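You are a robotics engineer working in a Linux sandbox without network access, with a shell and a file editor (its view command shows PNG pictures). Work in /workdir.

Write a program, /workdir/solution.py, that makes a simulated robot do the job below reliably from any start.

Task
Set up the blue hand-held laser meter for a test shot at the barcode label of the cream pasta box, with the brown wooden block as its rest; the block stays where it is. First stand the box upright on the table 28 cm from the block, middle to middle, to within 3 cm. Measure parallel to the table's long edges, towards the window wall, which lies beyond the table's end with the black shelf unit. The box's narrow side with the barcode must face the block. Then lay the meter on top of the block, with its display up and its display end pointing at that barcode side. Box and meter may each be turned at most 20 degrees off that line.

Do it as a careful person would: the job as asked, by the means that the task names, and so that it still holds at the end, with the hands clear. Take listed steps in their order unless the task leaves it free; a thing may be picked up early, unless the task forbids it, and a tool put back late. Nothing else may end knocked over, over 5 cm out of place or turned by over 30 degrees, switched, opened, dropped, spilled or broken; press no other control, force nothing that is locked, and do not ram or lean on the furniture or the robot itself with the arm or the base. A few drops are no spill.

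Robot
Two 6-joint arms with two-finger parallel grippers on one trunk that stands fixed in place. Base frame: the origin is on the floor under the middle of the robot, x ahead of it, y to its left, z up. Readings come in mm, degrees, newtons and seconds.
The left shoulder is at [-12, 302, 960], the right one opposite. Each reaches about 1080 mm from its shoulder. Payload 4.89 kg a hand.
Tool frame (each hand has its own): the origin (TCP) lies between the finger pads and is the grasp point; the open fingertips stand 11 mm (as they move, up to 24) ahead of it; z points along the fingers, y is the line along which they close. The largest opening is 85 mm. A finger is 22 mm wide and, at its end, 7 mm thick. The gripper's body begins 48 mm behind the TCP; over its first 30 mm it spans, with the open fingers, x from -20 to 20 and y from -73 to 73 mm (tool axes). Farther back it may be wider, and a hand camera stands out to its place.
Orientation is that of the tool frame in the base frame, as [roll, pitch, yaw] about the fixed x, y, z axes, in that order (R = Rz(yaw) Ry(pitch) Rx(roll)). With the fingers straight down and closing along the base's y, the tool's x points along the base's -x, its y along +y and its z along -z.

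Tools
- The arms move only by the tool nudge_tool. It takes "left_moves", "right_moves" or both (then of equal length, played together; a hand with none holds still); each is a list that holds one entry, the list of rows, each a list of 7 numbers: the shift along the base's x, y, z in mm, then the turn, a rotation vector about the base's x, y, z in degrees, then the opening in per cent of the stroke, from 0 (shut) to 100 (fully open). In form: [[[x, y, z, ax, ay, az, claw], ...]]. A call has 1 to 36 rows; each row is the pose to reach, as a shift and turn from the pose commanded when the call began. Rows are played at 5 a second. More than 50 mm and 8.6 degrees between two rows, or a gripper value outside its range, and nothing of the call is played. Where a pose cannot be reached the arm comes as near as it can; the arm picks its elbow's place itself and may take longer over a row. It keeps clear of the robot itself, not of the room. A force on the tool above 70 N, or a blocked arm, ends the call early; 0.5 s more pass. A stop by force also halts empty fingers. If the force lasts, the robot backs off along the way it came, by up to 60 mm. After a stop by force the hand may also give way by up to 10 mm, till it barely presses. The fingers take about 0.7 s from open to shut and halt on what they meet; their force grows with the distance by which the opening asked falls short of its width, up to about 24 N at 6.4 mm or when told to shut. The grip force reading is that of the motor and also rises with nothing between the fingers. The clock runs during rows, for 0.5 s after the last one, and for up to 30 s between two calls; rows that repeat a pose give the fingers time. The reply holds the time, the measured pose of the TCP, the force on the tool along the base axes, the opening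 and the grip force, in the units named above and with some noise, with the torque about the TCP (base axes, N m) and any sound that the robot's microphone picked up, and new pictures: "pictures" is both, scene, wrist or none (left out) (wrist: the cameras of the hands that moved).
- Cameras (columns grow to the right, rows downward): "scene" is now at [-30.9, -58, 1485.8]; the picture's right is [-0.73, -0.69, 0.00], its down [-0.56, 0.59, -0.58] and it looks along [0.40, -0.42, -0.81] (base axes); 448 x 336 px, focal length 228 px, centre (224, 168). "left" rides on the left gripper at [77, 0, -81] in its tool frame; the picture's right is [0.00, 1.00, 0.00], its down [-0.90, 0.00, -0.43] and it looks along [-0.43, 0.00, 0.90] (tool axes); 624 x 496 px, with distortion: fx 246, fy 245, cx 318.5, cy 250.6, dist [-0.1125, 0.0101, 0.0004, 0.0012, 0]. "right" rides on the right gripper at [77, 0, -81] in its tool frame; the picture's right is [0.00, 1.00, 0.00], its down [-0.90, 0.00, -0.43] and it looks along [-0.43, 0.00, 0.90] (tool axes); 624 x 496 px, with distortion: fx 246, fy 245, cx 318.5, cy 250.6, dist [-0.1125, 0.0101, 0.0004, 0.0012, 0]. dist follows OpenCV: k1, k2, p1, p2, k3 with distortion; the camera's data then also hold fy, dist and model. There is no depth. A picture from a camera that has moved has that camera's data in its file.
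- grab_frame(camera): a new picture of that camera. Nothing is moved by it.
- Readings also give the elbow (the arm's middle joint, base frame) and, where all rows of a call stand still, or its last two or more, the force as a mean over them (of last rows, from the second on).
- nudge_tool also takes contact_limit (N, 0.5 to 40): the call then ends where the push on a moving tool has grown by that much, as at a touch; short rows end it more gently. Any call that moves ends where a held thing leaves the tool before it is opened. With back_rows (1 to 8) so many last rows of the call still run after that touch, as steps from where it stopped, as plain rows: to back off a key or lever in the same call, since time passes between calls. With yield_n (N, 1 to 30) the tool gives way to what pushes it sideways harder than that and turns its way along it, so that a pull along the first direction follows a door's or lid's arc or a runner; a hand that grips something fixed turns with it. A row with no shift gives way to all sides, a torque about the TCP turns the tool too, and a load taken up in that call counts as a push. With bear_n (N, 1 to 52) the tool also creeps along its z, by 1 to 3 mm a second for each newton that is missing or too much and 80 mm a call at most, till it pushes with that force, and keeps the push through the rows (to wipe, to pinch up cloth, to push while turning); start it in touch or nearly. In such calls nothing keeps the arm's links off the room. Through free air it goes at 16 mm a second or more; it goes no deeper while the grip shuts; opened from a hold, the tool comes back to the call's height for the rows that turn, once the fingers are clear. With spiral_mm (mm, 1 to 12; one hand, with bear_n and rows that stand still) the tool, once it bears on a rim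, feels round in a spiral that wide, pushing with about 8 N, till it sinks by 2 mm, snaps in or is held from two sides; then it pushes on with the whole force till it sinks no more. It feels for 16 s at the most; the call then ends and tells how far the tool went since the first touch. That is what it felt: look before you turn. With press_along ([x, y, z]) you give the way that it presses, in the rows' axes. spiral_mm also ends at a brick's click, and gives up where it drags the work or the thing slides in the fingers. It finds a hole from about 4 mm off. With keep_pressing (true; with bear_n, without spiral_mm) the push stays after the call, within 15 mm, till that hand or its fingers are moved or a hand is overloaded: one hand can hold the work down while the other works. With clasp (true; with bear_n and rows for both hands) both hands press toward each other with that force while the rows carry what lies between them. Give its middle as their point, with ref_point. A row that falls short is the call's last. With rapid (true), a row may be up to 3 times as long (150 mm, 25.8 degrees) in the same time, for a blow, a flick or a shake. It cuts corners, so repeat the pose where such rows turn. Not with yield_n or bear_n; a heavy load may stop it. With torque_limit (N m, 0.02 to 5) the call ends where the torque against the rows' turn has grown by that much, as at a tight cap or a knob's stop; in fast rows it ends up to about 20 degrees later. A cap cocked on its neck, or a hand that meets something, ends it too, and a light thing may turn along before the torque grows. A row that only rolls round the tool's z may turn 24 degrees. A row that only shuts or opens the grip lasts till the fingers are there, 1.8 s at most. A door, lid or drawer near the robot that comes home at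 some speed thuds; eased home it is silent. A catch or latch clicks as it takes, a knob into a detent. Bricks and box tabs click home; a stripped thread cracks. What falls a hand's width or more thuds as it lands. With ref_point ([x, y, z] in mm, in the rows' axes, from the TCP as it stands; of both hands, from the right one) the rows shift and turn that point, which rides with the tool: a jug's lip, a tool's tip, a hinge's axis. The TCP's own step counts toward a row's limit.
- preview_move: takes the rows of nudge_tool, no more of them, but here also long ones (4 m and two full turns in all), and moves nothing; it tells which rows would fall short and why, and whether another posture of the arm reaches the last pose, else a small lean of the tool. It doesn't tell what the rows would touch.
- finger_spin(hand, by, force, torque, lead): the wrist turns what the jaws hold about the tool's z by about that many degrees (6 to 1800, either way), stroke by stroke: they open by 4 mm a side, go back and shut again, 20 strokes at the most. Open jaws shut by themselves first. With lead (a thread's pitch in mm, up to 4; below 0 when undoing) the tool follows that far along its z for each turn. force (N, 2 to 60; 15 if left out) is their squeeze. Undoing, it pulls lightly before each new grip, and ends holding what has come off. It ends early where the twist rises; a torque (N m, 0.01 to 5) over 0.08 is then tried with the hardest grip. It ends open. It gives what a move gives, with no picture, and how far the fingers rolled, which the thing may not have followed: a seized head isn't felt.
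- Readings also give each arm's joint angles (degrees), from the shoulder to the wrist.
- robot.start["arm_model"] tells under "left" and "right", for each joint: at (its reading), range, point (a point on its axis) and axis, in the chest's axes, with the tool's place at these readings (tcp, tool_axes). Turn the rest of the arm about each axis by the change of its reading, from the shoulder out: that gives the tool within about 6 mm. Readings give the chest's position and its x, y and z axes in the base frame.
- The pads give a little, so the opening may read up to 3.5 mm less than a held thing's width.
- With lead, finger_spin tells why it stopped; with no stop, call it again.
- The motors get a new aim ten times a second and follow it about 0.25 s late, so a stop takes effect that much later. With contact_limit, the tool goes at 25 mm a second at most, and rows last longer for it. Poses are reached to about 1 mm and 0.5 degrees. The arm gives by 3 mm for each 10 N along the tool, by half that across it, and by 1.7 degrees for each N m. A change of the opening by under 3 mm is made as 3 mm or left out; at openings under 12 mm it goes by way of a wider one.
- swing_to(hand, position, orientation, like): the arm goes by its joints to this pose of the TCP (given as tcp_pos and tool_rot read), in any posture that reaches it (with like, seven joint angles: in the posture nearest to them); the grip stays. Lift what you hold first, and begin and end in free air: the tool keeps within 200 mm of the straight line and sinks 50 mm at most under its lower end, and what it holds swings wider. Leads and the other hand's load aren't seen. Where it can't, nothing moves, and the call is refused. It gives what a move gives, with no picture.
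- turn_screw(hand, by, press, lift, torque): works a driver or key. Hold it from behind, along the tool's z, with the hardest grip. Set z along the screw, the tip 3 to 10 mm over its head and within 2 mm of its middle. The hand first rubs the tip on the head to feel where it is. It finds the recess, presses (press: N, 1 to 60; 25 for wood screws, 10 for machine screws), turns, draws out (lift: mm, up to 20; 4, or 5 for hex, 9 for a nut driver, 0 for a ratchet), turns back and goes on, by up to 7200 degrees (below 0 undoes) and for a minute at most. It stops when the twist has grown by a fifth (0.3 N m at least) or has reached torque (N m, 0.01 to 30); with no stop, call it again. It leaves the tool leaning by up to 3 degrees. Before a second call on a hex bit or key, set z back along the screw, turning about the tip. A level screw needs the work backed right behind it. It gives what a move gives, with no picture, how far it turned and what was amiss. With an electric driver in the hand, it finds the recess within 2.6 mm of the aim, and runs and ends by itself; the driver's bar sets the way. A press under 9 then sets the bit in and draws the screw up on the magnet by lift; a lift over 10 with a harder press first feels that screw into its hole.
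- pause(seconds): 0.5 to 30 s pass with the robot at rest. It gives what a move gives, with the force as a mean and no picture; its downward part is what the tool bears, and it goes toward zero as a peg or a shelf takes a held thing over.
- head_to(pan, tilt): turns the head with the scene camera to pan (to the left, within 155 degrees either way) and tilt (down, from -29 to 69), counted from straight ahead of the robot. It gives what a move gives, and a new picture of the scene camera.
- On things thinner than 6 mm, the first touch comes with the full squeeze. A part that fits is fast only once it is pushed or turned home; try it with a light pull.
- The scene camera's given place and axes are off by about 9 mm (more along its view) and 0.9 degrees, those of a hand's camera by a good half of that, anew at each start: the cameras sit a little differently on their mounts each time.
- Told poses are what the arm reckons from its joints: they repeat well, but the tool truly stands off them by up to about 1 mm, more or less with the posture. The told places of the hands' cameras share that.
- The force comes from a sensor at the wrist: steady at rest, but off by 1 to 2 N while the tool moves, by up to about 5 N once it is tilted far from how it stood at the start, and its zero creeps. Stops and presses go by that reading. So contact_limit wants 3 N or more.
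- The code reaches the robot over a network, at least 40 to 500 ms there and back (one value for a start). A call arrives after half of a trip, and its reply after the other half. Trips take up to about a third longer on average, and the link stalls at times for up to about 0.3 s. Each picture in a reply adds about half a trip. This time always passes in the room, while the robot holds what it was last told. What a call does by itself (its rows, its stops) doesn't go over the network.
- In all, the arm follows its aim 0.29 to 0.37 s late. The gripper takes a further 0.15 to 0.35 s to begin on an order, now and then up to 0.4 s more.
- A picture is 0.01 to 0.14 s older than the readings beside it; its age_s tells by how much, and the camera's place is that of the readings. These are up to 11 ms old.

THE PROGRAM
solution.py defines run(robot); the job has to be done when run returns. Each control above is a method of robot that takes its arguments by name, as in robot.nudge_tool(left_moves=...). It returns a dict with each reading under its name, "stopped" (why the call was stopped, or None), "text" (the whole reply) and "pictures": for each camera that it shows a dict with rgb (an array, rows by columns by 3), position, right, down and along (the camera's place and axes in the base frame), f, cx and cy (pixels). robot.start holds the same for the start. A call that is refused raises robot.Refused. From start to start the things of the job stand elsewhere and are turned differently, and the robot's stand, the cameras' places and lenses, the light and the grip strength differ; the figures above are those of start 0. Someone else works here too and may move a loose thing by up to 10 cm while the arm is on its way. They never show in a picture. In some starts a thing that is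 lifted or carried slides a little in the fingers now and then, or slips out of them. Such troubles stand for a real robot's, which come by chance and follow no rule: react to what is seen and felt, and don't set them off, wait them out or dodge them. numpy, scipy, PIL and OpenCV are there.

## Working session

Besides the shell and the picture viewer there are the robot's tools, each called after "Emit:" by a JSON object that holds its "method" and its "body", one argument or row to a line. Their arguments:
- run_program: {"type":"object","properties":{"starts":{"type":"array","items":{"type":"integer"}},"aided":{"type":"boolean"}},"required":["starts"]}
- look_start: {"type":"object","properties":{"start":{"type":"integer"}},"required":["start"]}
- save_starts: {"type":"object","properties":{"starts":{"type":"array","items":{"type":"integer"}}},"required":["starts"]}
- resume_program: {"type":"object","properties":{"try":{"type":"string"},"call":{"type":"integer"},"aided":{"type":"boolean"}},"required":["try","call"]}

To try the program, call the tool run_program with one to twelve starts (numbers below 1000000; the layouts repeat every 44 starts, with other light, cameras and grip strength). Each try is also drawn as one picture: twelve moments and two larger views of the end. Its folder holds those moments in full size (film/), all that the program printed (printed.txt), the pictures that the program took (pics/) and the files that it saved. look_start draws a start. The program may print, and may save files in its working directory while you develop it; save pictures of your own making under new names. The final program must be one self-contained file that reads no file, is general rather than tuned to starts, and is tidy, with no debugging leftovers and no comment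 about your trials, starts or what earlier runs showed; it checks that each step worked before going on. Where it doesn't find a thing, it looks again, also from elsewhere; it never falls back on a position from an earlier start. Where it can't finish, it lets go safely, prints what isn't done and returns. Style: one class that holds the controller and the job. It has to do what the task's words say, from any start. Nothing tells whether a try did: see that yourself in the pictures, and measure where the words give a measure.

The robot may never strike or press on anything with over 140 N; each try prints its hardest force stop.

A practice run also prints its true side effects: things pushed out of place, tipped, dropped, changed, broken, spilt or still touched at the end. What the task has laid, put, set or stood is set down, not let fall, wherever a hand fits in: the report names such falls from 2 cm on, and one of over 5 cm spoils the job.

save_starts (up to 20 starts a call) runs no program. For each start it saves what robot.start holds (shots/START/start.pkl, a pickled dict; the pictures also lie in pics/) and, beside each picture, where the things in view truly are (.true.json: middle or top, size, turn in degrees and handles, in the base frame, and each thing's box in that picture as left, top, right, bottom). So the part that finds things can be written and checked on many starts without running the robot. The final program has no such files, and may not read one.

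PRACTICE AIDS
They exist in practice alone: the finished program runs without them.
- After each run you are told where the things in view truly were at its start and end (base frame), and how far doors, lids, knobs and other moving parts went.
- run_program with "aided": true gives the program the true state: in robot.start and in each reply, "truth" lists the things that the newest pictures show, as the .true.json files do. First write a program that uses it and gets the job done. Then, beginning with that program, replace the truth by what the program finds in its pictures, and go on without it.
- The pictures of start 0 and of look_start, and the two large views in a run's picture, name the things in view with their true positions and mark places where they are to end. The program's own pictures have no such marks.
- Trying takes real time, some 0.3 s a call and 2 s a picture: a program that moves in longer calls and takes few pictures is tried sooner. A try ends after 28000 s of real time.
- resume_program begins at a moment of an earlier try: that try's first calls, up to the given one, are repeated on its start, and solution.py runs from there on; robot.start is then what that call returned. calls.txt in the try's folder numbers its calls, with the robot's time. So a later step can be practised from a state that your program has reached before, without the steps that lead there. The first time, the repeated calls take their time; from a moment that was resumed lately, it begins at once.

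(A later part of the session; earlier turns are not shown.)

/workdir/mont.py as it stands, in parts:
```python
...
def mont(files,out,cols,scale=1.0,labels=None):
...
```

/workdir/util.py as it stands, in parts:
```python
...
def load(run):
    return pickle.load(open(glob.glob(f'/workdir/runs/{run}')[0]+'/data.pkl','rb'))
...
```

```bash
cd /workdir; ls; ls runs; cat src/head.py; cat src/arm.py
```

```text
crops.py
feas.py
kin.py
lay.py
mont.py
pics
plantest.py
runs
shots
solution.py
src
start0
tab.py
util.py
v
002_start1
005_start2
006_start4
007_start0
007_start1
007_start11
007_start13
007_start19
007_start2
007_start3
007_start30
007_start33
007_start8
008_start8
009_start0
009_start1
009_start11
009_start13
009_start18
009_start19
009_start25
009_start3
009_start30
009_start33
"""Stand the pasta box in line with the wooden block, then lay the laser meter on the block, aimed at it.

Lengths are in mm and angles in degrees. A place is (x, y, yaw) in the base frame.
"""
import itertools

import cv2
import numpy as np
from scipy.optimize import least_squares
from scipy.spatial.transform import Rotation

HANDS = ("left", "right")
UP = np.array([0.0, 0.0, 1.0])
TABLE_Z = 765.0
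TABLE_SIZE = np.array([1540.0, 900.0])
SIZE = {"box": (122.0, 56.0, 190.0), "meter": (112.0, 48.0, 26.0), "block": (200.0, 70.0, 35.0)}
SHOT_LENGTH = 280.0

STROKE = 85.0

# Grips across a thing's width: lean of the tool, the TCP's shift along the thing, its height, opening, cost.
GRIPS = {
    "box": [(0, 0, 161, 85, 0.0), (10, 0, 164, 85, 0.3), (20, 0, 168, 85, 1.4), (35, 38, 164, 85, 2.0),
            (45, 37, 164, 85, 2.0), (55, 37, 157, 85, 2.2), (62, 37, 152, 85, 2.8)],
    "meter": [(0, 0, 27, 85, 0.0), (12, 0, 28, 85, 0.6), (24, 0, 29, 85, 1.6), (0, 0, 27, 70, 1.0),
              (12, 0, 28, 70, 1.6), (0, 0, 27, 62, 3.0)],
}
STAND_OFF = {"box": (65.0, 115.0), "meter": (40.0, 130.0)}
CARRY_HEIGHT = 18.0

# Balls that cover the open hand with its camera, in the tool frame: x, y, z, radius.
HAND_BALLS = np.array([(5, 45, 8, 6), (-5, 45, 8, 6), (5, -45, 8, 6), (-5, -45, 8, 6), (0, 52, -28, 14), (0, -52, -28, 14),
                       (0, 54, -62, 20), (0, -54, -62, 20), (0, 0, -85, 38), (0, 0, -125, 45), (0, 0, -180, 48),
                       (80, 0, -88, 32), (48, 0, -110, 25)], float)
FINGER_SIDE = np.sign(HAND_BALLS[:, 1]) * (HAND_BALLS[:, 2] > -40)
ARM_RADII = np.array([60, 60, 60, 55, 45, 45, 50, 70, 70, 60, 60, 75], float)


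def unit(angle):
    """Level unit vectors for headings."""
    a = np.radians(angle)
    return np.stack([np.cos(a), np.sin(a), np.zeros_like(a)], -1)


def wrap(angle, period=360.0):
    return (angle + period / 2) % period - period / 2


def dot(a, b):
    return (a * b).sum(-1)


def tool_axes(heading, lean):
    """Tool axes, as columns, with the fingers leaning from straight down towards the heading."""
    heading, lean = np.broadcast_arrays(np.asarray(heading, float), np.radians(lean))
    ahead, sin, cos = unit(heading), np.sin(lean)[..., None], np.cos(lean)[..., None]
    x, z = -ahead * cos - UP * sin, ahead * sin - UP * cos
    return np.stack([x, np.cross(z, x), z], -1)


def to_base(place, points, z=TABLE_Z):
    """Points (K, 3) of things at places (..., 3), as (..., K, 3) in the base frame."""
    place = np.asarray(place, float)[..., None, :]
    origin = place * [1, 1, 0] + z * UP
    return origin + points[:, :1] * unit(place[..., 2]) + points[:, 1:2] * unit(place[..., 2] + 90) + points[:, 2:] * UP


def to_local(place, points):
    """Level coordinates of base-frame points in the frame of a place."""
    offset = np.asarray(points)[..., :2] - place[:2]
    return np.stack([offset @ unit(place[2])[:2], offset @ unit(place[2] + 90)[:2]], -1)


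def outside_rectangle(local, size, rounding=0.0):
    """Signed distance of level points from a centred rectangle."""
    excess = np.abs(local) - np.asarray(size[:2]) / 2 + rounding
    return np.linalg.norm(np.maximum(excess, 0), axis=-1) + np.minimum(excess.max(-1), 0) - rounding


def outline(size, z=0.0, per_side=5):
    """Points round a centred rectangle."""
    corners = np.array([(1, 1), (-1, 1), (-1, -1), (1, -1), (1, 1)]) * np.asarray(size[:2]) / 2
    points = np.vstack([np.linspace(a, b, per_side, endpoint=False) for a, b in itertools.pairwise(corners)])
    return np.c_[points, np.full(len(points), z)]


class LaserShotSetup:
    """Finds the things with the cameras, plans the arms' moves and does the job."""

    def __init__(self, robot):
        self.robot = robot
        self.reply = robot.start
        self.arms = {hand: self.read_arm(hand) for hand in HANDS}
        self.claw = {hand: 100.0 for hand in HANDS}
        self.places = {}
        self.base_z = {name: TABLE_Z for name in SIZE}
        self.table = None
        self.window_heading = None
        self.room = None
        self.held = None
        self.views = []

    # ------------------------------------------------------------------ arm geometry

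    def read_arm(self, hand):
        model = self.reply["arm_model"][hand]
        point, axis = np.array(model["point"]) + self.reply["chest position"], np.array(model["axis"])
        tcp = np.array(model["tcp"]) + self.reply["chest position"]
        return {"base": point[0],
                "upper": np.linalg.norm(np.cross(point[3] - point[1], axis[1])),
                "fore": np.linalg.norm(np.cross(point[4] - point[3], axis[1])),
                "side": (point[5] - point[0]) @ axis[1],
                "wrist": abs((point[6] - point[5]) @ axis[5]),
                "tool": (tcp - point[5]) @ model["tool_axes"][2]}

    def pose(self, hand):
        axes = Rotation.from_euler("xyz", self.reply[f"{hand}_tool_rot"], degrees=True).as_matrix()
        return np.array(self.reply[f"{hand}_tcp_pos"]), axes

    def joints(self, hand, position, axes):
        """Elbow-up posture for tool poses: swing, lift, elbow, wrist pitch, wrist yaw, roll. NaN out of reach."""
        arm, z = self.arms[hand], axes[..., 2]
        centre = position - arm["tool"] * z - arm["base"]
        with np.errstate(invalid="ignore"):
            swing = np.degrees(np.arctan2(centre[..., 1], centre[..., 0])
                               - np.arcsin(arm["side"] / np.linalg.norm(centre[..., :2], axis=-1)))
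            ahead, left = unit(swing), unit(swing + 90)
            link = np.cross(z, left)
            link /= np.linalg.norm(link, axis=-1, keepdims=True)
            wrist = centre - arm["wrist"] * link
            out, up = dot(wrist, ahead), wrist[..., 2]
            elbow = np.arccos((out ** 2 + up ** 2 - arm["upper"] ** 2 - arm["fore"] ** 2)
                              / (2 * arm["upper"] * arm["fore"]))
        lift = np.arctan2(up, out) + np.arctan2(arm["fore"] * np.sin(elbow), arm["upper"] + arm["fore"] * np.cos(elbow))
        pitch = np.arctan2(link[..., 2], dot(link, ahead))
        yaw = np.arcsin(np.clip(dot(z, left), -1, 1))
        roll = np.arctan2(dot(np.cross(axes[..., 0], link), z), -dot(link, axes[..., 0]))
        return np.stack([swing, *np.degrees([lift, elbow, pitch, yaw, roll])], -1)

    def posture(self, hand):
        return self.joints(hand, *self.pose(hand))

    def body(self, hand, joints, opening=STROKE):
        """For postures: the TCP, the tool's axes, and the centres of balls that cover hand and arm."""
        arm = self.arms[hand]
        ahead, left = unit(joints[..., 0]), unit(joints[..., 0] + 90)
        lift, elbow, pitch, yaw, roll = np.moveaxis(np.radians(joints[..., 1:]), -1, 0)[..., None]
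        upper, fore, link = (np.cos(a) * ahead + np.sin(a) * UP for a in (lift, lift - elbow, pitch))
        bend = arm["base"] + arm["upper"] * upper
        wrist = bend + arm["fore"] * fore
        aside = arm["side"] * left
        centre = wrist + aside + arm["wrist"] * link
        z = np.sin(yaw) * left + np.cos(yaw) * np.cross(left, link)
        x = -np.cos(roll) * link - np.sin(roll) * np.cross(z, link)
        position, axes = centre + arm["tool"] * z, np.stack([x, np.cross(z, x), z], -1)
        arm_balls = [centre, wrist + aside, wrist, *(wrist - k * 80 * fore for k in range(1, 5)), bend, bend - aside,
                     bend - aside - 140 * upper, bend - aside - 280 * upper, arm["base"] - aside / 2]
        hand_balls = position[..., None, :] + HAND_BALLS[:, :3] @ np.swapaxes(axes, -1, -2)
        hand_balls -= (np.asarray(STROKE - opening)[..., None] / 2 * FINGER_SIDE)[..., None] * axes[..., None, :, 1]
        return position, axes, np.concatenate([hand_balls, np.stack(arm_balls, -2)], -2)

    def posture_cost(self, hand, joints, ignore=(), other_arm=True, opening=STROKE):
        """How awkward or tight postures are; infinite where they can't be taken or would touch something."""
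        valid = np.isfinite(joints).all(-1)
        joints = np.where(valid[..., None], joints, 45.0)
        swing, lift, elbow, pitch, yaw, roll = np.moveaxis(joints, -1, 0)
        valid &= ((np.abs(swing) < 130) & (lift > -15) & (lift < 150) & (elbow > 9) & (elbow < 158)
                  & (np.abs(yaw) < 65) & (np.abs(roll) < 170) & (np.abs(pitch - lift + elbow) < 150))
        cost = (np.maximum(30 - elbow, 0) / 12) ** 2 + (np.maximum(elbow - 130, 0) / 14) ** 2 + (roll / 220) ** 2
        balls, radii = self.body(hand, joints, opening)[2], np.r_[HAND_BALLS[:, 3], ARM_RADII]
        lowest = balls[..., 2] - radii
        valid &= lowest.min(-1) > TABLE_Z + 3
        for name, place in self.places.items():
            if name not in ignore:
                beside = np.maximum(outside_rectangle(to_local(place, balls), SIZE[name]), 0)
                above = np.maximum(balls[..., 2] - self.base_z[name] - SIZE[name][2], 0)
                gap = (np.hypot(beside, above) - radii).min(-1)
                valid &= gap > 2
                cost += (np.maximum(35 - gap, 0) / 18) ** 2
        if self.room is not None:
            gap = np.maximum(self.room_at("tall", balls) - radii, lowest - TABLE_Z - 320).min(-1)
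            cost += (np.maximum(30 - gap, 0) / 20) ** 2
        if other_arm:
            other = self.other(hand)
            theirs = self.body(other, self.posture(other))[2]
            gap = (np.linalg.norm(balls[..., None, :] - theirs, axis=-1) - radii - radii[:, None]).min((-1, -2))
            valid &= gap > 25
        return np.where(valid, cost, np.inf)

    @staticmethod
    def other(hand):
        return HANDS[1 - HANDS.index(hand)]

    # ------------------------------------------------------------------ moving

    def play(self, paths, step=40.0, settle=2, **options):
        """Lead hands along dense paths {hand: (positions, axes)}. Tells whether they got to the ends unstopped."""
        progress = {}
        for hand, (positions, axes) in paths.items():
            turns = Rotation.from_matrix(axes[1:] @ np.swapaxes(axes[:-1], 1, 2)).magnitude()
            strides = np.maximum(np.linalg.norm(np.diff(positions, axis=0), axis=1), np.degrees(turns) * 5.8)
            progress[hand] = np.r_[0, np.cumsum(strides + 1e-6)] / step
        count = int(max(p[-1] for p in progress.values())) + 1
        marks = np.r_[0.4, np.arange(1, count), count - 0.4, count] / count if count > 1 else np.ones(1)
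        for first in range(0, len(marks), 22):
            part, last = marks[first:first + 22], first + 22 >= len(marks)
            moves = {}
            for hand, (positions, axes) in paths.items():
                position, turned = self.pose(hand)
                index = np.minimum(np.searchsorted(progress[hand], part * progress[hand][-1]), len(positions) - 1)
                turns = Rotation.from_matrix(axes[index] @ turned.T).as_rotvec(degrees=True)
                rows = np.c_[positions[index] - position, turns, np.full(len(part), self.claw[hand])].tolist()
                moves[f"{hand}_moves"] = [rows + rows[-1:] * (settle if last else 0)]
            self.reply = self.robot.nudge_tool(**moves, pictures="none", **options)
            if self.reply["stopped"]:
                return False
        return all(np.linalg.norm(self.pose(hand)[0] - path[0][-1]) < 6 for hand, path in paths.items())

    def line(self, hand, position, axes=None, **options):
        """Move the tool along a straight line."""
        start, turned = self.pose(hand)
        turn = Rotation.from_matrix((turned if axes is None else axes) @ turned.T).as_rotvec()
        share = np.linspace(0, 1, 200)[:, None]
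        path = start + share * (position - start), Rotation.from_rotvec(share * turn).as_matrix() @ turned
        return self.play({hand: path}, **options)

    def set_claw(self, hand, percent):
        self.claw[hand] = percent
        self.reply = self.robot.nudge_tool(**{f"{hand}_moves": [[[0, 0, 0, 0, 0, 0, percent]] * 8]}, pictures="none")

    def route(self, hand, goal):
        """Postures from the present one to the goal, by way of raised ones where that keeps clearer."""
        start = self.posture(hand)

        def raised(joints, rise):
            position, axes, _ = self.body(hand, joints)
            tries = self.joints(hand, position + rise * UP - np.arange(0, 300, 20)[:, None] * unit(joints[0]), axes)
            return [j for j in tries if j[2] > 25][:1]

        best, best_cost = None, np.inf
        for before, after in itertools.product((0, 100, 250), repeat=2):
            stops = [start, *(raised(start, before) if before else []), *(raised(goal, after) if after else []), goal]
            sparse = np.vstack([np.linspace(a, b, 25) for a, b in itertools.pairwise(stops)])
            costs = self.posture_cost(hand, sparse)
            costs[:np.argmax(np.isfinite(costs[:8]))] = 0
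            cost = costs.max() + costs.mean() + (before + after) / 500
            if cost < best_cost:
                best, best_cost = stops, cost
        return best and np.vstack([np.linspace(a, b, 400) for a, b in itertools.pairwise(best)])

    def travel(self, goals):
        """Take empty hands through free air to the postures {hand: joints}."""
        routes = {hand: self.route(hand, goal) for hand, goal in goals.items()}
        if any(route is None for route in routes.values()):
            return False
        return self.play({hand: self.body(hand, route)[:2] for hand, route in routes.items()})

    def lookout(self, hand, swing, reach=380.0, height=1230.0, heading=None, lean=15.0):
        """A raised posture, with the swing counted outwards from straight ahead."""
        base = self.arms[hand]["base"]
        bearing = swing * np.sign(base[1])
        position = (base + reach * unit(bearing)) * [1, 1, 0] + height * UP
        return self.joints(hand, position, tool_axes(bearing if heading is None else heading, lean))

    def make_way(self, hand, postures):
        """Park the other arm clear of the postures that this one is about to take."""
        other, radii = self.other(hand), np.r_[HAND_BALLS[:, 3], ARM_RADII]
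        needed = self.body(hand, np.vstack([postures, np.linspace(self.posture(hand), postures[0], 8)]))[2]

        def gap(joints):
            theirs = self.body(other, joints)[2]
            return (np.linalg.norm(needed[..., None, :] - theirs, axis=-1) - radii - radii[:, None]).min()

        if gap(self.posture(other)) < 110:
            spots = [self.lookout(other, swing) for swing in (-20, 0, 20, 40, 60)]
            self.travel({other: max(spots, key=lambda joints: min(gap(joints), 130))})

    # ------------------------------------------------------------------ planning

    @staticmethod
    def grips(name):
        """Rows of: turn against the thing, lean, shift, height, opening, cost."""
        return np.array([(turn, sign * lean, -sign * shift, *rest) for lean, shift, *rest in GRIPS[name]
                         for sign in ((1, -1) if lean else (1,)) for turn in (0, 180)], float)

    @staticmethod
    def grip_pose(place, grip, z, back=0.0):
        """The tool's pose for a grip on a thing whose foot is at height z, drawn back along the fingers."""
        heading = place[..., 2] + grip[..., 0]
        axes = tool_axes(heading, grip[..., 1])
        position = place * [1, 1, 0] + grip[..., 2:3] * unit(heading) + (grip[..., 3] + z)[..., None] * UP
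        return position - back * axes[..., 2], axes

    def grip_costs(self, hand, name, places, z):
        """Cost of taking or leaving the thing at each place with each grip: (places, grips)."""
        places, grips = places[:, None], self.grips(name)
        ignore = (name, "block") if z > TABLE_Z else (name,)
        costs = [self.posture_cost(hand, self.joints(hand, *self.grip_pose(places, grips, z + lift, back)), ignore, False, grips[:, 4])
                 for lift, back in ((0, 0), (CARRY_HEIGHT, 0), (0, STAND_OFF[name][0]))]
        return np.max(costs, 0)

    def foot_room(self, name, places, ignore=()):
        """Free table round the thing's foot at each place."""
        foot = to_base(places, outline(SIZE[name]))
        gaps = [outside_rectangle(to_local(place, foot), SIZE[other]) for other, place in self.places.items()
                if other != name and other not in ignore]
        return np.min([self.room_at("flat", foot) + 15, *gaps], 0).min(-1)

    def carry_way(self, hand, name, grip, start, end, end_z):
        """Places and heights that take a held thing low over free table to the end. None if there is no such way."""
        share = np.linspace(0, 1, 41)[:, None]
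        across = unit(np.degrees(np.arctan2(*(end - start)[1::-1])) + 90)
        short = wrap(end[2] - start[2])
        best, best_cost = None, np.inf
        for turn, bow, peak, (early, late) in itertools.product(
                (short, short - 360 * np.sign(short)), (0, 40, -40, 90, -90, 150, -150, 220, -220), (0.6, 1.0, 1.7),
                ((0, 1), (0, 0.5), (0.5, 1))):
            if bow == 0 and peak != 1:
                continue
            way = start + share * (end - start) + bow * np.sin(np.pi * share ** peak) * across
            way[:, 2] = start[2] + turn * np.clip((share[:, 0] - early) / (late - early), 0, 1)
            cost = abs(bow) / 150 + abs(turn) / 360 + 0.1 * (late - early < 1)
            if cost >= best_cost:
                continue
            room = self.foot_room(name, way, ("block",) if end_z > TABLE_Z or self.base_z[name] > TABLE_Z else ())
            heights = self.carry_heights(name, way)
            joints = self.joints(hand, *self.grip_pose(way, grip, heights))
            if not np.abs(np.diff(joints[:, 5])).max() < 90:
                continue
            wanted = np.minimum(45, np.minimum(room[0] + 150 * share[:, 0], room[-1] + 150 * (1 - share[:, 0])) - 5)
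            cost += (np.maximum(wanted - room, 0).max() / 12) ** 2
            cost += self.posture_cost(hand, joints, (name, "block") if name == "meter" else (name,), False, SIZE[name][1]).max()
            if cost < best_cost:
                best, best_cost = np.c_[way, heights], cost
        return best, best_cost

    def carry_heights(self, name, way):
        """Just clear of the table, rising in good time wherever the way leads over the block or the meter."""
        foot = to_base(way, outline(SIZE[name]))
        heights = np.full(len(way), TABLE_Z + CARRY_HEIGHT)
        for other in {"block", "meter"} - {name}:
            gap = outside_rectangle(to_local(self.places[other], foot), SIZE[other]).min(-1)
            near, far = (25, 60) if name == "meter" else (10, 22)
            rise = np.interp(gap, (near, far), (self.base_z[other] - TABLE_Z + SIZE[other][2], 0))
            heights = np.maximum(heights, TABLE_Z + CARRY_HEIGHT + rise)
        return heights

    def plan(self, name, goals, goal_costs, goal_z, keep=None):
        """The best next move: to one of the goals, or to a stop on the table from which one can be reached."""
        start, grips = self.places[name], self.grips(name)
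        take = np.array([self.grip_costs(hand, name, start[None], self.base_z[name])[0] for hand in HANDS]) + grips[:, 5]
        if keep is not None:
            take[keep] -= 1.0
        leave = np.array([self.grip_costs(hand, name, goals, goal_z) for hand in HANDS]) + goal_costs[:, None]
        move = self.best_move(name, take[:, None] + leave, goals, goal_z)
        if move is None or move["cost"] > 7 + (leave + grips[:, 5]).min():
            middle = (start + goals[0]) / 2
            stops = np.array([(middle[0] + x, middle[1] + y, goals[0, 2] + turn) for turn in range(0, 360, 45)
                              for x, y in itertools.product(range(-240, 241, 60), repeat=2)])
            stops = stops[self.foot_room(name, stops) > 60]
            if len(stops):
                there = np.array([self.grip_costs(hand, name, stops, TABLE_Z) for hand in HANDS])
                onward = (there + grips[:, 5] + leave.min(1)[:, None]).min((0, 2))
                onward += (np.linalg.norm((stops - start)[:, :2], axis=1) + np.linalg.norm((stops - goals[0])[:, :2], axis=1)) / 400
                relay = self.best_move(name, take[:, None] + there + onward[:, None] + 3, stops, TABLE_Z)
                if relay is not None and (move is None or relay["cost"] < move["cost"]):
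                    move = {**relay, "final": False}
        return move

    def best_move(self, name, costs, ends, end_z):
        """Of the cheapest choices in costs (hands, ends, grips), the best that has a way from start to end."""
        best = None
        for flat in np.argsort(costs, axis=None)[:12]:
            h, e, g = np.unravel_index(flat, costs.shape)
            if not np.isfinite(costs[h, e, g]) or (best and costs[h, e, g] + 0.5 > best["cost"]):
                break
            grip = self.grips(name)[g]
            way, cost = self.carry_way(HANDS[h], name, grip, self.places[name], ends[e], end_z)
            cost = costs[h, e, g] + cost / 2
            if way is not None and (best is None or cost < best["cost"]):
                best = {"hand": HANDS[h], "grip": grip, "way": way, "end": ends[e], "end_z": end_z, "cost": cost,
                        "final": True, "choice": (h, g)}
        return best

    def box_goals(self):
        """The box's exact place first, then places a little off it for when the arms can barely reach."""
        block, heading = self.places["block"], self.window_heading
        exact = np.r_[(block + SHOT_LENGTH * unit(heading))[:2], heading + 180]
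        shifts = [np.zeros(3)] + [r * unit(a) for r in (7, 14) for a in range(0, 360, 45)]
        slack = np.array([shift + turn * UP for turn in (0, -5, 5, -10, 10) for shift in shifts])
        return exact + slack, (np.linalg.norm(slack[:, :2], axis=1) / 7) ** 2 + (slack[:, 2] / 6) ** 2

    def meter_goals(self):
        return np.r_[self.places["block"][:2], self.window_heading][None], np.zeros(1)
```

```bash
cd /workdir; cat src/aided.py; cat util.py; cat lay.py; cat mont.py; cat plantest.py
```

```text
    # ------------------------------------------------------------------ aided stand-ins
    def room_at(self, kind, points):
        if kind == "flat":
            return -outside_rectangle(to_local(self.table, points), TABLE_SIZE, 120)
        return np.full(points.shape[:-1], 500.0)

    def truth(self, reply):
        names = {"pasta box": "box", "laser distance meter": "meter", "wooden trivet": "block"}
        for t in reply.get("truth", []):
            if t["name"] in names:
                n = names[t["name"]]
                new = np.array([*t["centre"][:2], t["yaw"]])
                if n in self.places and (self.held is None or self.held[1] != n) and np.linalg.norm((new - self.places[n])[:2]) > 8:
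                    print("   MOVED", n, self.places[n], new, "t", self.reply["time_s"])
                if self.held and self.held[1] == n:
                    print("   held", n, t["centre"], t["yaw"], t["tilt"], self.pose(self.held[0])[0])
                    continue
                self.places[n] = new
                self.base_z[n] = t["foot_top_z"][0]
                if t["tilt"] > 3: print("   TILTED", t)
            if t["name"] == "dining table":
                self.table = np.array([*t["top"][:2], t["yaw"]])

    def look(self, *cameras, tag=""):
        for camera in cameras:
            reply = self.robot.grab_frame(camera=camera)
            self.truth(reply)
            DATA.append({"tag": tag, "camera": camera, "picture": reply["pictures"][camera], "truth": reply.get("truth"),
                         "reply": {k: v for k, v in self.reply.items() if k not in ("pictures", "text", "truth", "arm_model")},
                         "held": self.held, "places": dict(self.places), "base_z": dict(self.base_z)})

    def say(self, what, hand):
        r = self.reply
        print(f"{r['time_s']:6.1f} {what:14s} {hand}", (r["stopped"] or "")[:110], r[hand + "_tcp_pos"], r.get(hand + "_mean force"), r[hand + "_wrist_torque"], r[hand + "_opening"], r[hand + "_gripper_force"])

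    def shift(self, name, goals, goal_z):
        keep = None
        for attempt in range(5):
            move = self.plan(name, *goals(), goal_z, keep)
            print("plan", name, move and (move["hand"], move["grip"].tolist(), move["end"].round().tolist(), round(move["cost"], 1), move["final"]))
            hand, grip, way, keep = move["hand"], move["grip"], move["way"], move["choice"]
            start = self.places[name].copy()
            near, far = STAND_OFF[name]
            stands = [j for j in (self.joints(hand, *self.grip_pose(start, grip, self.base_z[name], b)) for b in np.linspace(far, near, 6)) if j[2] > 12]
            self.make_way(hand, np.vstack([stands[0], self.joints(hand, *self.grip_pose(way[::5, :3], grip, way[::5, 3]))]))
            self.claw[hand] = 100.0
            ok = self.travel({hand: stands[0]}); self.say(f"hover {ok}", hand)
            self.look(hand, tag="hover " + name)
            if np.linalg.norm((self.places[name] - start)[:2]) > 8: continue
            self.claw[hand] = min(100, grip[4] / 0.85)
            ok = self.line(hand, *self.grip_pose(start, grip, self.base_z[name], near)); self.say(f"near {ok}", hand)
            self.look(hand, tag="near " + name)
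            if np.linalg.norm((self.places[name] - start)[:2]) > 8: continue
            ok = self.line(hand, *self.grip_pose(start, grip, self.base_z[name]), contact_limit=5); self.say(f"down {ok}", hand)
            self.look(hand, tag="at " + name)
            if not ok or np.linalg.norm((self.places[name] - start)[:2]) > 8:
                self.line(hand, *self.grip_pose(start, grip, self.base_z[name], near))
                continue
            self.set_claw(hand, 0); self.say("shut", hand)
            self.held = (hand, name)
            ok = self.line(hand, self.pose(hand)[0] + UP * (way[0, 3] - self.base_z[name]), step=8, settle=4); self.say(f"lift {ok}", hand)
            self.look(hand, tag="lifted " + name)
            dense = np.vstack([np.linspace(a, b, 20) for a, b in itertools.pairwise(way)])
            if ok:
                for part in np.array_split(dense, 2):
                    ok = self.play({hand: self.grip_pose(part[:, :3], grip, part[:, 3])}, step=16, settle=4); self.say(f"carry {ok}", hand)
                    self.look(hand, tag="carried " + name)
                    if not ok: break
            if ok:
                ok = self.line(hand, *self.grip_pose(way[-1, :3], grip, move["end_z"] - 8), step=5, settle=0, contact_limit=3.5); self.say(f"lower {ok}", hand)
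            self.set_claw(hand, min(100, grip[4] / 0.85)); self.say("open", hand)
            self.held = None
            self.places.pop(name)
            p, a = self.pose(hand)
            ok = self.line(hand, p - near * a[:, 2], step=15); self.say(f"back {ok}", hand)
            self.look(hand, tag="left " + name)
            if name not in self.places: self.look(self.other(hand), "scene")
            print("   now", name, self.places[name], "wanted", move["end"])
            keep = None
            if move["final"] and np.linalg.norm((self.places[name] - goals()[0][0])[:2]) < 22:
                return hand

    def run(self):
        self.truth(self.reply)
        self.play({h: (self.pose(h)[0] + np.linspace(0, max(1130 - self.pose(h)[0][2], 1), 100)[:, None] * UP, np.tile(self.pose(h)[1], (100, 1, 1))) for h in HANDS}, settle=0)
        print(self.travel({h: self.lookout(h, -28, heading=0) for h in HANDS}))
        self.look("left", "right", "scene", tag="survey0")
        print(self.travel({h: self.lookout(h, -18, 600, 1200, heading=0, lean=0) for h in HANDS}))
        self.look("left", "right", tag="survey1")
        self.window_heading = self.table[2] - 180
        print(self.travel({"left": self.lookout("left", -15, 450, heading=self.table[2], lean=45), "right": self.lookout("right", -15, 450, heading=self.window_heading, lean=45)}))
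        self.look("left", "right", tag="ends")
        print(self.travel({"left": self.lookout("left", -20), "right": self.lookout("right", 25 if self.table[2] < 100 else -10)}))
        self.look("left", "right", tag="survey2")
        self.room = True
        hand = self.shift("box", self.box_goals, TABLE_Z)
        hand = self.shift("meter", self.meter_goals, TABLE_Z + 35)
        print(self.travel({hand: self.lookout(hand, -25, 560, 1180)}))
        self.look(hand, tag="final")
        print("RESULT box", np.round(self.places["box"] - self.box_goals()[0][0]), "meter", np.round(self.places["meter"] - self.meter_goals()[0][0]), self.base_z)


DATA = []
def run(robot):
    import pickle
    import contextlib
    job = LaserShotSetup(robot)
    try:
        with open("log.txt", "w") as f, contextlib.redirect_stdout(f):
            job.run()
    finally:
        pickle.dump({"data": DATA, "table": job.table}, open("data.pkl", "wb"))
import pickle,glob,numpy as np,cv2
def load(run):
    return pickle.load(open(glob.glob(f'/workdir/runs/{run}')[0]+'/data.pkl','rb'))
def project(p,X):
    d=X-p['position'];z=d@p['along'];zz=np.maximum(z,1e-3);x=d@p['right']/zz;y=d@p['down']/zz
    k1,k2,p1,p2,k3=p.get('dist',np.zeros(5));r=x*x+y*y;g=1+r*(k1+r*(k2+r*k3))
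    u=x*g+2*p1*x*y+p2*(r+2*x*x);v=y*g+p1*(r+2*y*y)+2*p2*x*y
    uv=np.stack([p['cx']+p['f']*u,p['cy']+p.get('fy',p['f'])*v],-1)
    uv[(z<1)|(r>5)]=-999
    return uv
def rect(p,o,a,b,w,h):
    g=o+np.arange(w)[None,:,None]*np.array(a)+np.arange(h)[:,None,None]*np.array(b)
    uv=project(p,g).astype(np.float32)
    return cv2.remap(p['rgb'],uv[...,0],uv[...,1],cv2.INTER_LINEAR)
import json,glob,numpy as np
def layout(i):
    T={}
    for f in glob.glob(f'/workdir/shots/{i%44}/pics/*.true.json'):
        for t in json.load(open(f))['things']: T[t['name']]=t
    g=lambda n:np.array([*T[n].get('centre',T[n].get('top'))[:2],T[n]['yaw']])
    return dict(box=g('pasta box'),meter=g('laser distance meter'),block=g('wooden trivet'),table=g('dining table'))
import sys,cv2,numpy as np
def mont(files,out,cols,scale=1.0,labels=None):
    ims=[cv2.imread(f) if isinstance(f,str) else f for f in files]
    ims=[cv2.resize(i,None,fx=scale,fy=scale,interpolation=cv2.INTER_CUBIC if scale>1 else cv2.INTER_AREA) for i in ims]
    h=max(i.shape[0] for i in ims);w=max(i.shape[1] for i in ims)
    rows=(len(ims)+cols-1)//cols
    M=np.zeros((rows*h,cols*w,3),np.uint8)
    for k,i in enumerate(ims):
        r,c=divmod(k,cols);M[r*h:r*h+i.shape[0],c*w:c*w+i.shape[1]]=i
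        if labels: cv2.putText(M,str(labels[k]),(c*w+3,r*h+14),0,0.5,(0,255,255),1)
    cv2.imwrite(out,M)
if __name__=='__main__':
    out,cols,scale=sys.argv[1],int(sys.argv[2]),float(sys.argv[3])
    fs=sys.argv[4:]
    mont(fs,out,cols,scale,[f[-28:] for f in fs])
import pickle,time,sys,numpy as np
from lay import layout
import solution as S
class R: pass
for i in (map(int,sys.argv[1:]) if sys.argv[1:] else range(44)):
    r=R();r.start=pickle.load(open(f'shots/{i}/start.pkl','rb'))
    j=S.LaserShotSetup(r);l=layout(i);j.table=l.pop('table');j.places=l;j.window_heading=j.table[2]-180;j.room=True
    if i==0:
        for h in S.HANDS:
            q=j.posture(h);p,a,b=j.body(h,q);print(j.arms[h],q,p-j.pose(h)[0],abs(a-j.pose(h)[1]).max())
    out=f'{i:2d}';t0=time.time()
    for name,goals,z in(('box',j.box_goals,765.),('meter',j.meter_goals,800.)):
        for k in range(3):
            m=j.plan(name,*goals(),z)
            if m is None: out+=' NONE';break
            w=m['way'];ln=np.linalg.norm(np.diff(w[:,:2],axis=0),axis=1).sum()
            out+=f" | {name} {m['hand'][0]} t{m['grip'][1]:.0f} c{m['cost']:.1f} len{ln:.0f} turn{w[-1,2]-w[0,2]:.0f} h{w[:,3].max()-765:.0f} d{np.round(m['end']-goals()[0][0]).astype(int)}"
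            j.places[name]=m['end'];j.base_z[name]=m['end_z']
            if m['final']:break
    print(out,f'{time.time()-t0:.1f}s')
```

```bash
cd /workdir; cat > sheet.py <<'E'
import sys,cv2
from util import *
from mont import mont
run=sys.argv[1];out=sys.argv[2];cols=int(sys.argv[3]);sc=float(sys.argv[4]);sel=sys.argv[5:]
D=load(run)['data']
D=[(i,d) for i,d in enumerate(D) if not sel or any(d['tag'].startswith(s) for s in sel)]
mont([d['picture']['rgb'][...,::-1].copy() for i,d in D],out,cols,sc,[f"{i} {d['tag']} {d['camera']}" for i,d in D])
E
python3 sheet.py 009_start0 v/s.png 5 0.6; python3 -c "
from util import *
D=load('009_start0')['data']
print(len(D)); d=D[0]
print({k:v for k,v in d['picture'].items() if k!='rgb'}); print(d['truth']); print(d['reply'])
"
```

```text
24
{'position': array([ 300.1,  241. , 1288.7]), 'right': array([0.0014, 1.    , 0.0036]), 'down': array([ 0.7587, -0.0035,  0.6513]), 'along': array([ 0.6513,  0.0019, -0.7587]), 'f': 246.0, 'cx': 318.5, 'cy': 250.6, 'fy': 245.0, 'dist': array([-0.1125,  0.0101,  0.0004,  0.0012,  0.    ]), 'model': 'radial', 'age_s': 0.044}
[{'name': 'pasta box', 'centre': [306.0, -889.0, 860.0], 'size': [122.0, 56.0, 190.0], 'yaw': -160.0, 'tilt': 0, 'foot_top_z': [765.0, 955.0]}, {'name': 'dining table', 'top': [750.0, -720.0, 765.0], 'size': [1540.0, 900.0], 'yaw': 90.0}, {'name': 'laser distance meter', 'centre': [398.0, -575.0, 778.0], 'size': [112.0, 48.0, 26.0], 'yaw': -82.0, 'tilt': 0, 'foot_top_z': [765.0, 791.0]}, {'name': 'wooden trivet', 'centre': [603.0, -292.0, 782.0], 'size': [200.0, 70.0, 35.0], 'yaw': 90.0, 'tilt': 0, 'foot_top_z': [765.0, 800.0]}]
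{'stopped': None, 'time_s': 6.8, 'left_tcp_pos': [395.7, 242.1, 1230.1], 'left_tool_rot': [179.9, 15.1, 179.8], 'left_wrist_force': [-0.9, 1.2, 0.1], 'left_mean force': [-0.72, 1.16, -0.04], 'left_wrist_torque': [-0.16, -0.09, -0.04], 'left_opening': 85.1, 'left_gripper_force': 0.0, 'left_joint angles': [8.9, -25.1, 0.0, 101.3, 91.2, 92.4, 8.5], 'left_elbow': [-119.0, 441.0, 1345.1], 'right_tcp_pos': [394.8, -241.6, 1229.9], 'right_tool_rot': [180.0, 15.1, -180.0], 'right_wrist_force': [0.4, -0.9, 0.4], 'right_mean force': [0.31, -0.54, 0.36], 'right_wrist_torque': [0.14, 0.04, 0.03], 'right_opening': 85.1, 'right_gripper_force': 0.0, 'right_joint angles': [8.9, -25.3, 0.0, 101.5, 91.2, 92.3, 8.6], 'right_elbow': [-119.9, -441.0, 1344.0], "left joints allow a turn about the tool's z of": [180.0, -160.0], "right joints allow a turn about the tool's z of": [160.0, -180.0], 'chest position': [0.0, 0.0, 960.2], 'chest axes': [[1.0, 0.0, 0.0], [0.0, 1.0, 0.0], [0.0, 0.0, 1.0]], 'head pan, tilt': [-46.5, 54.6]}
```

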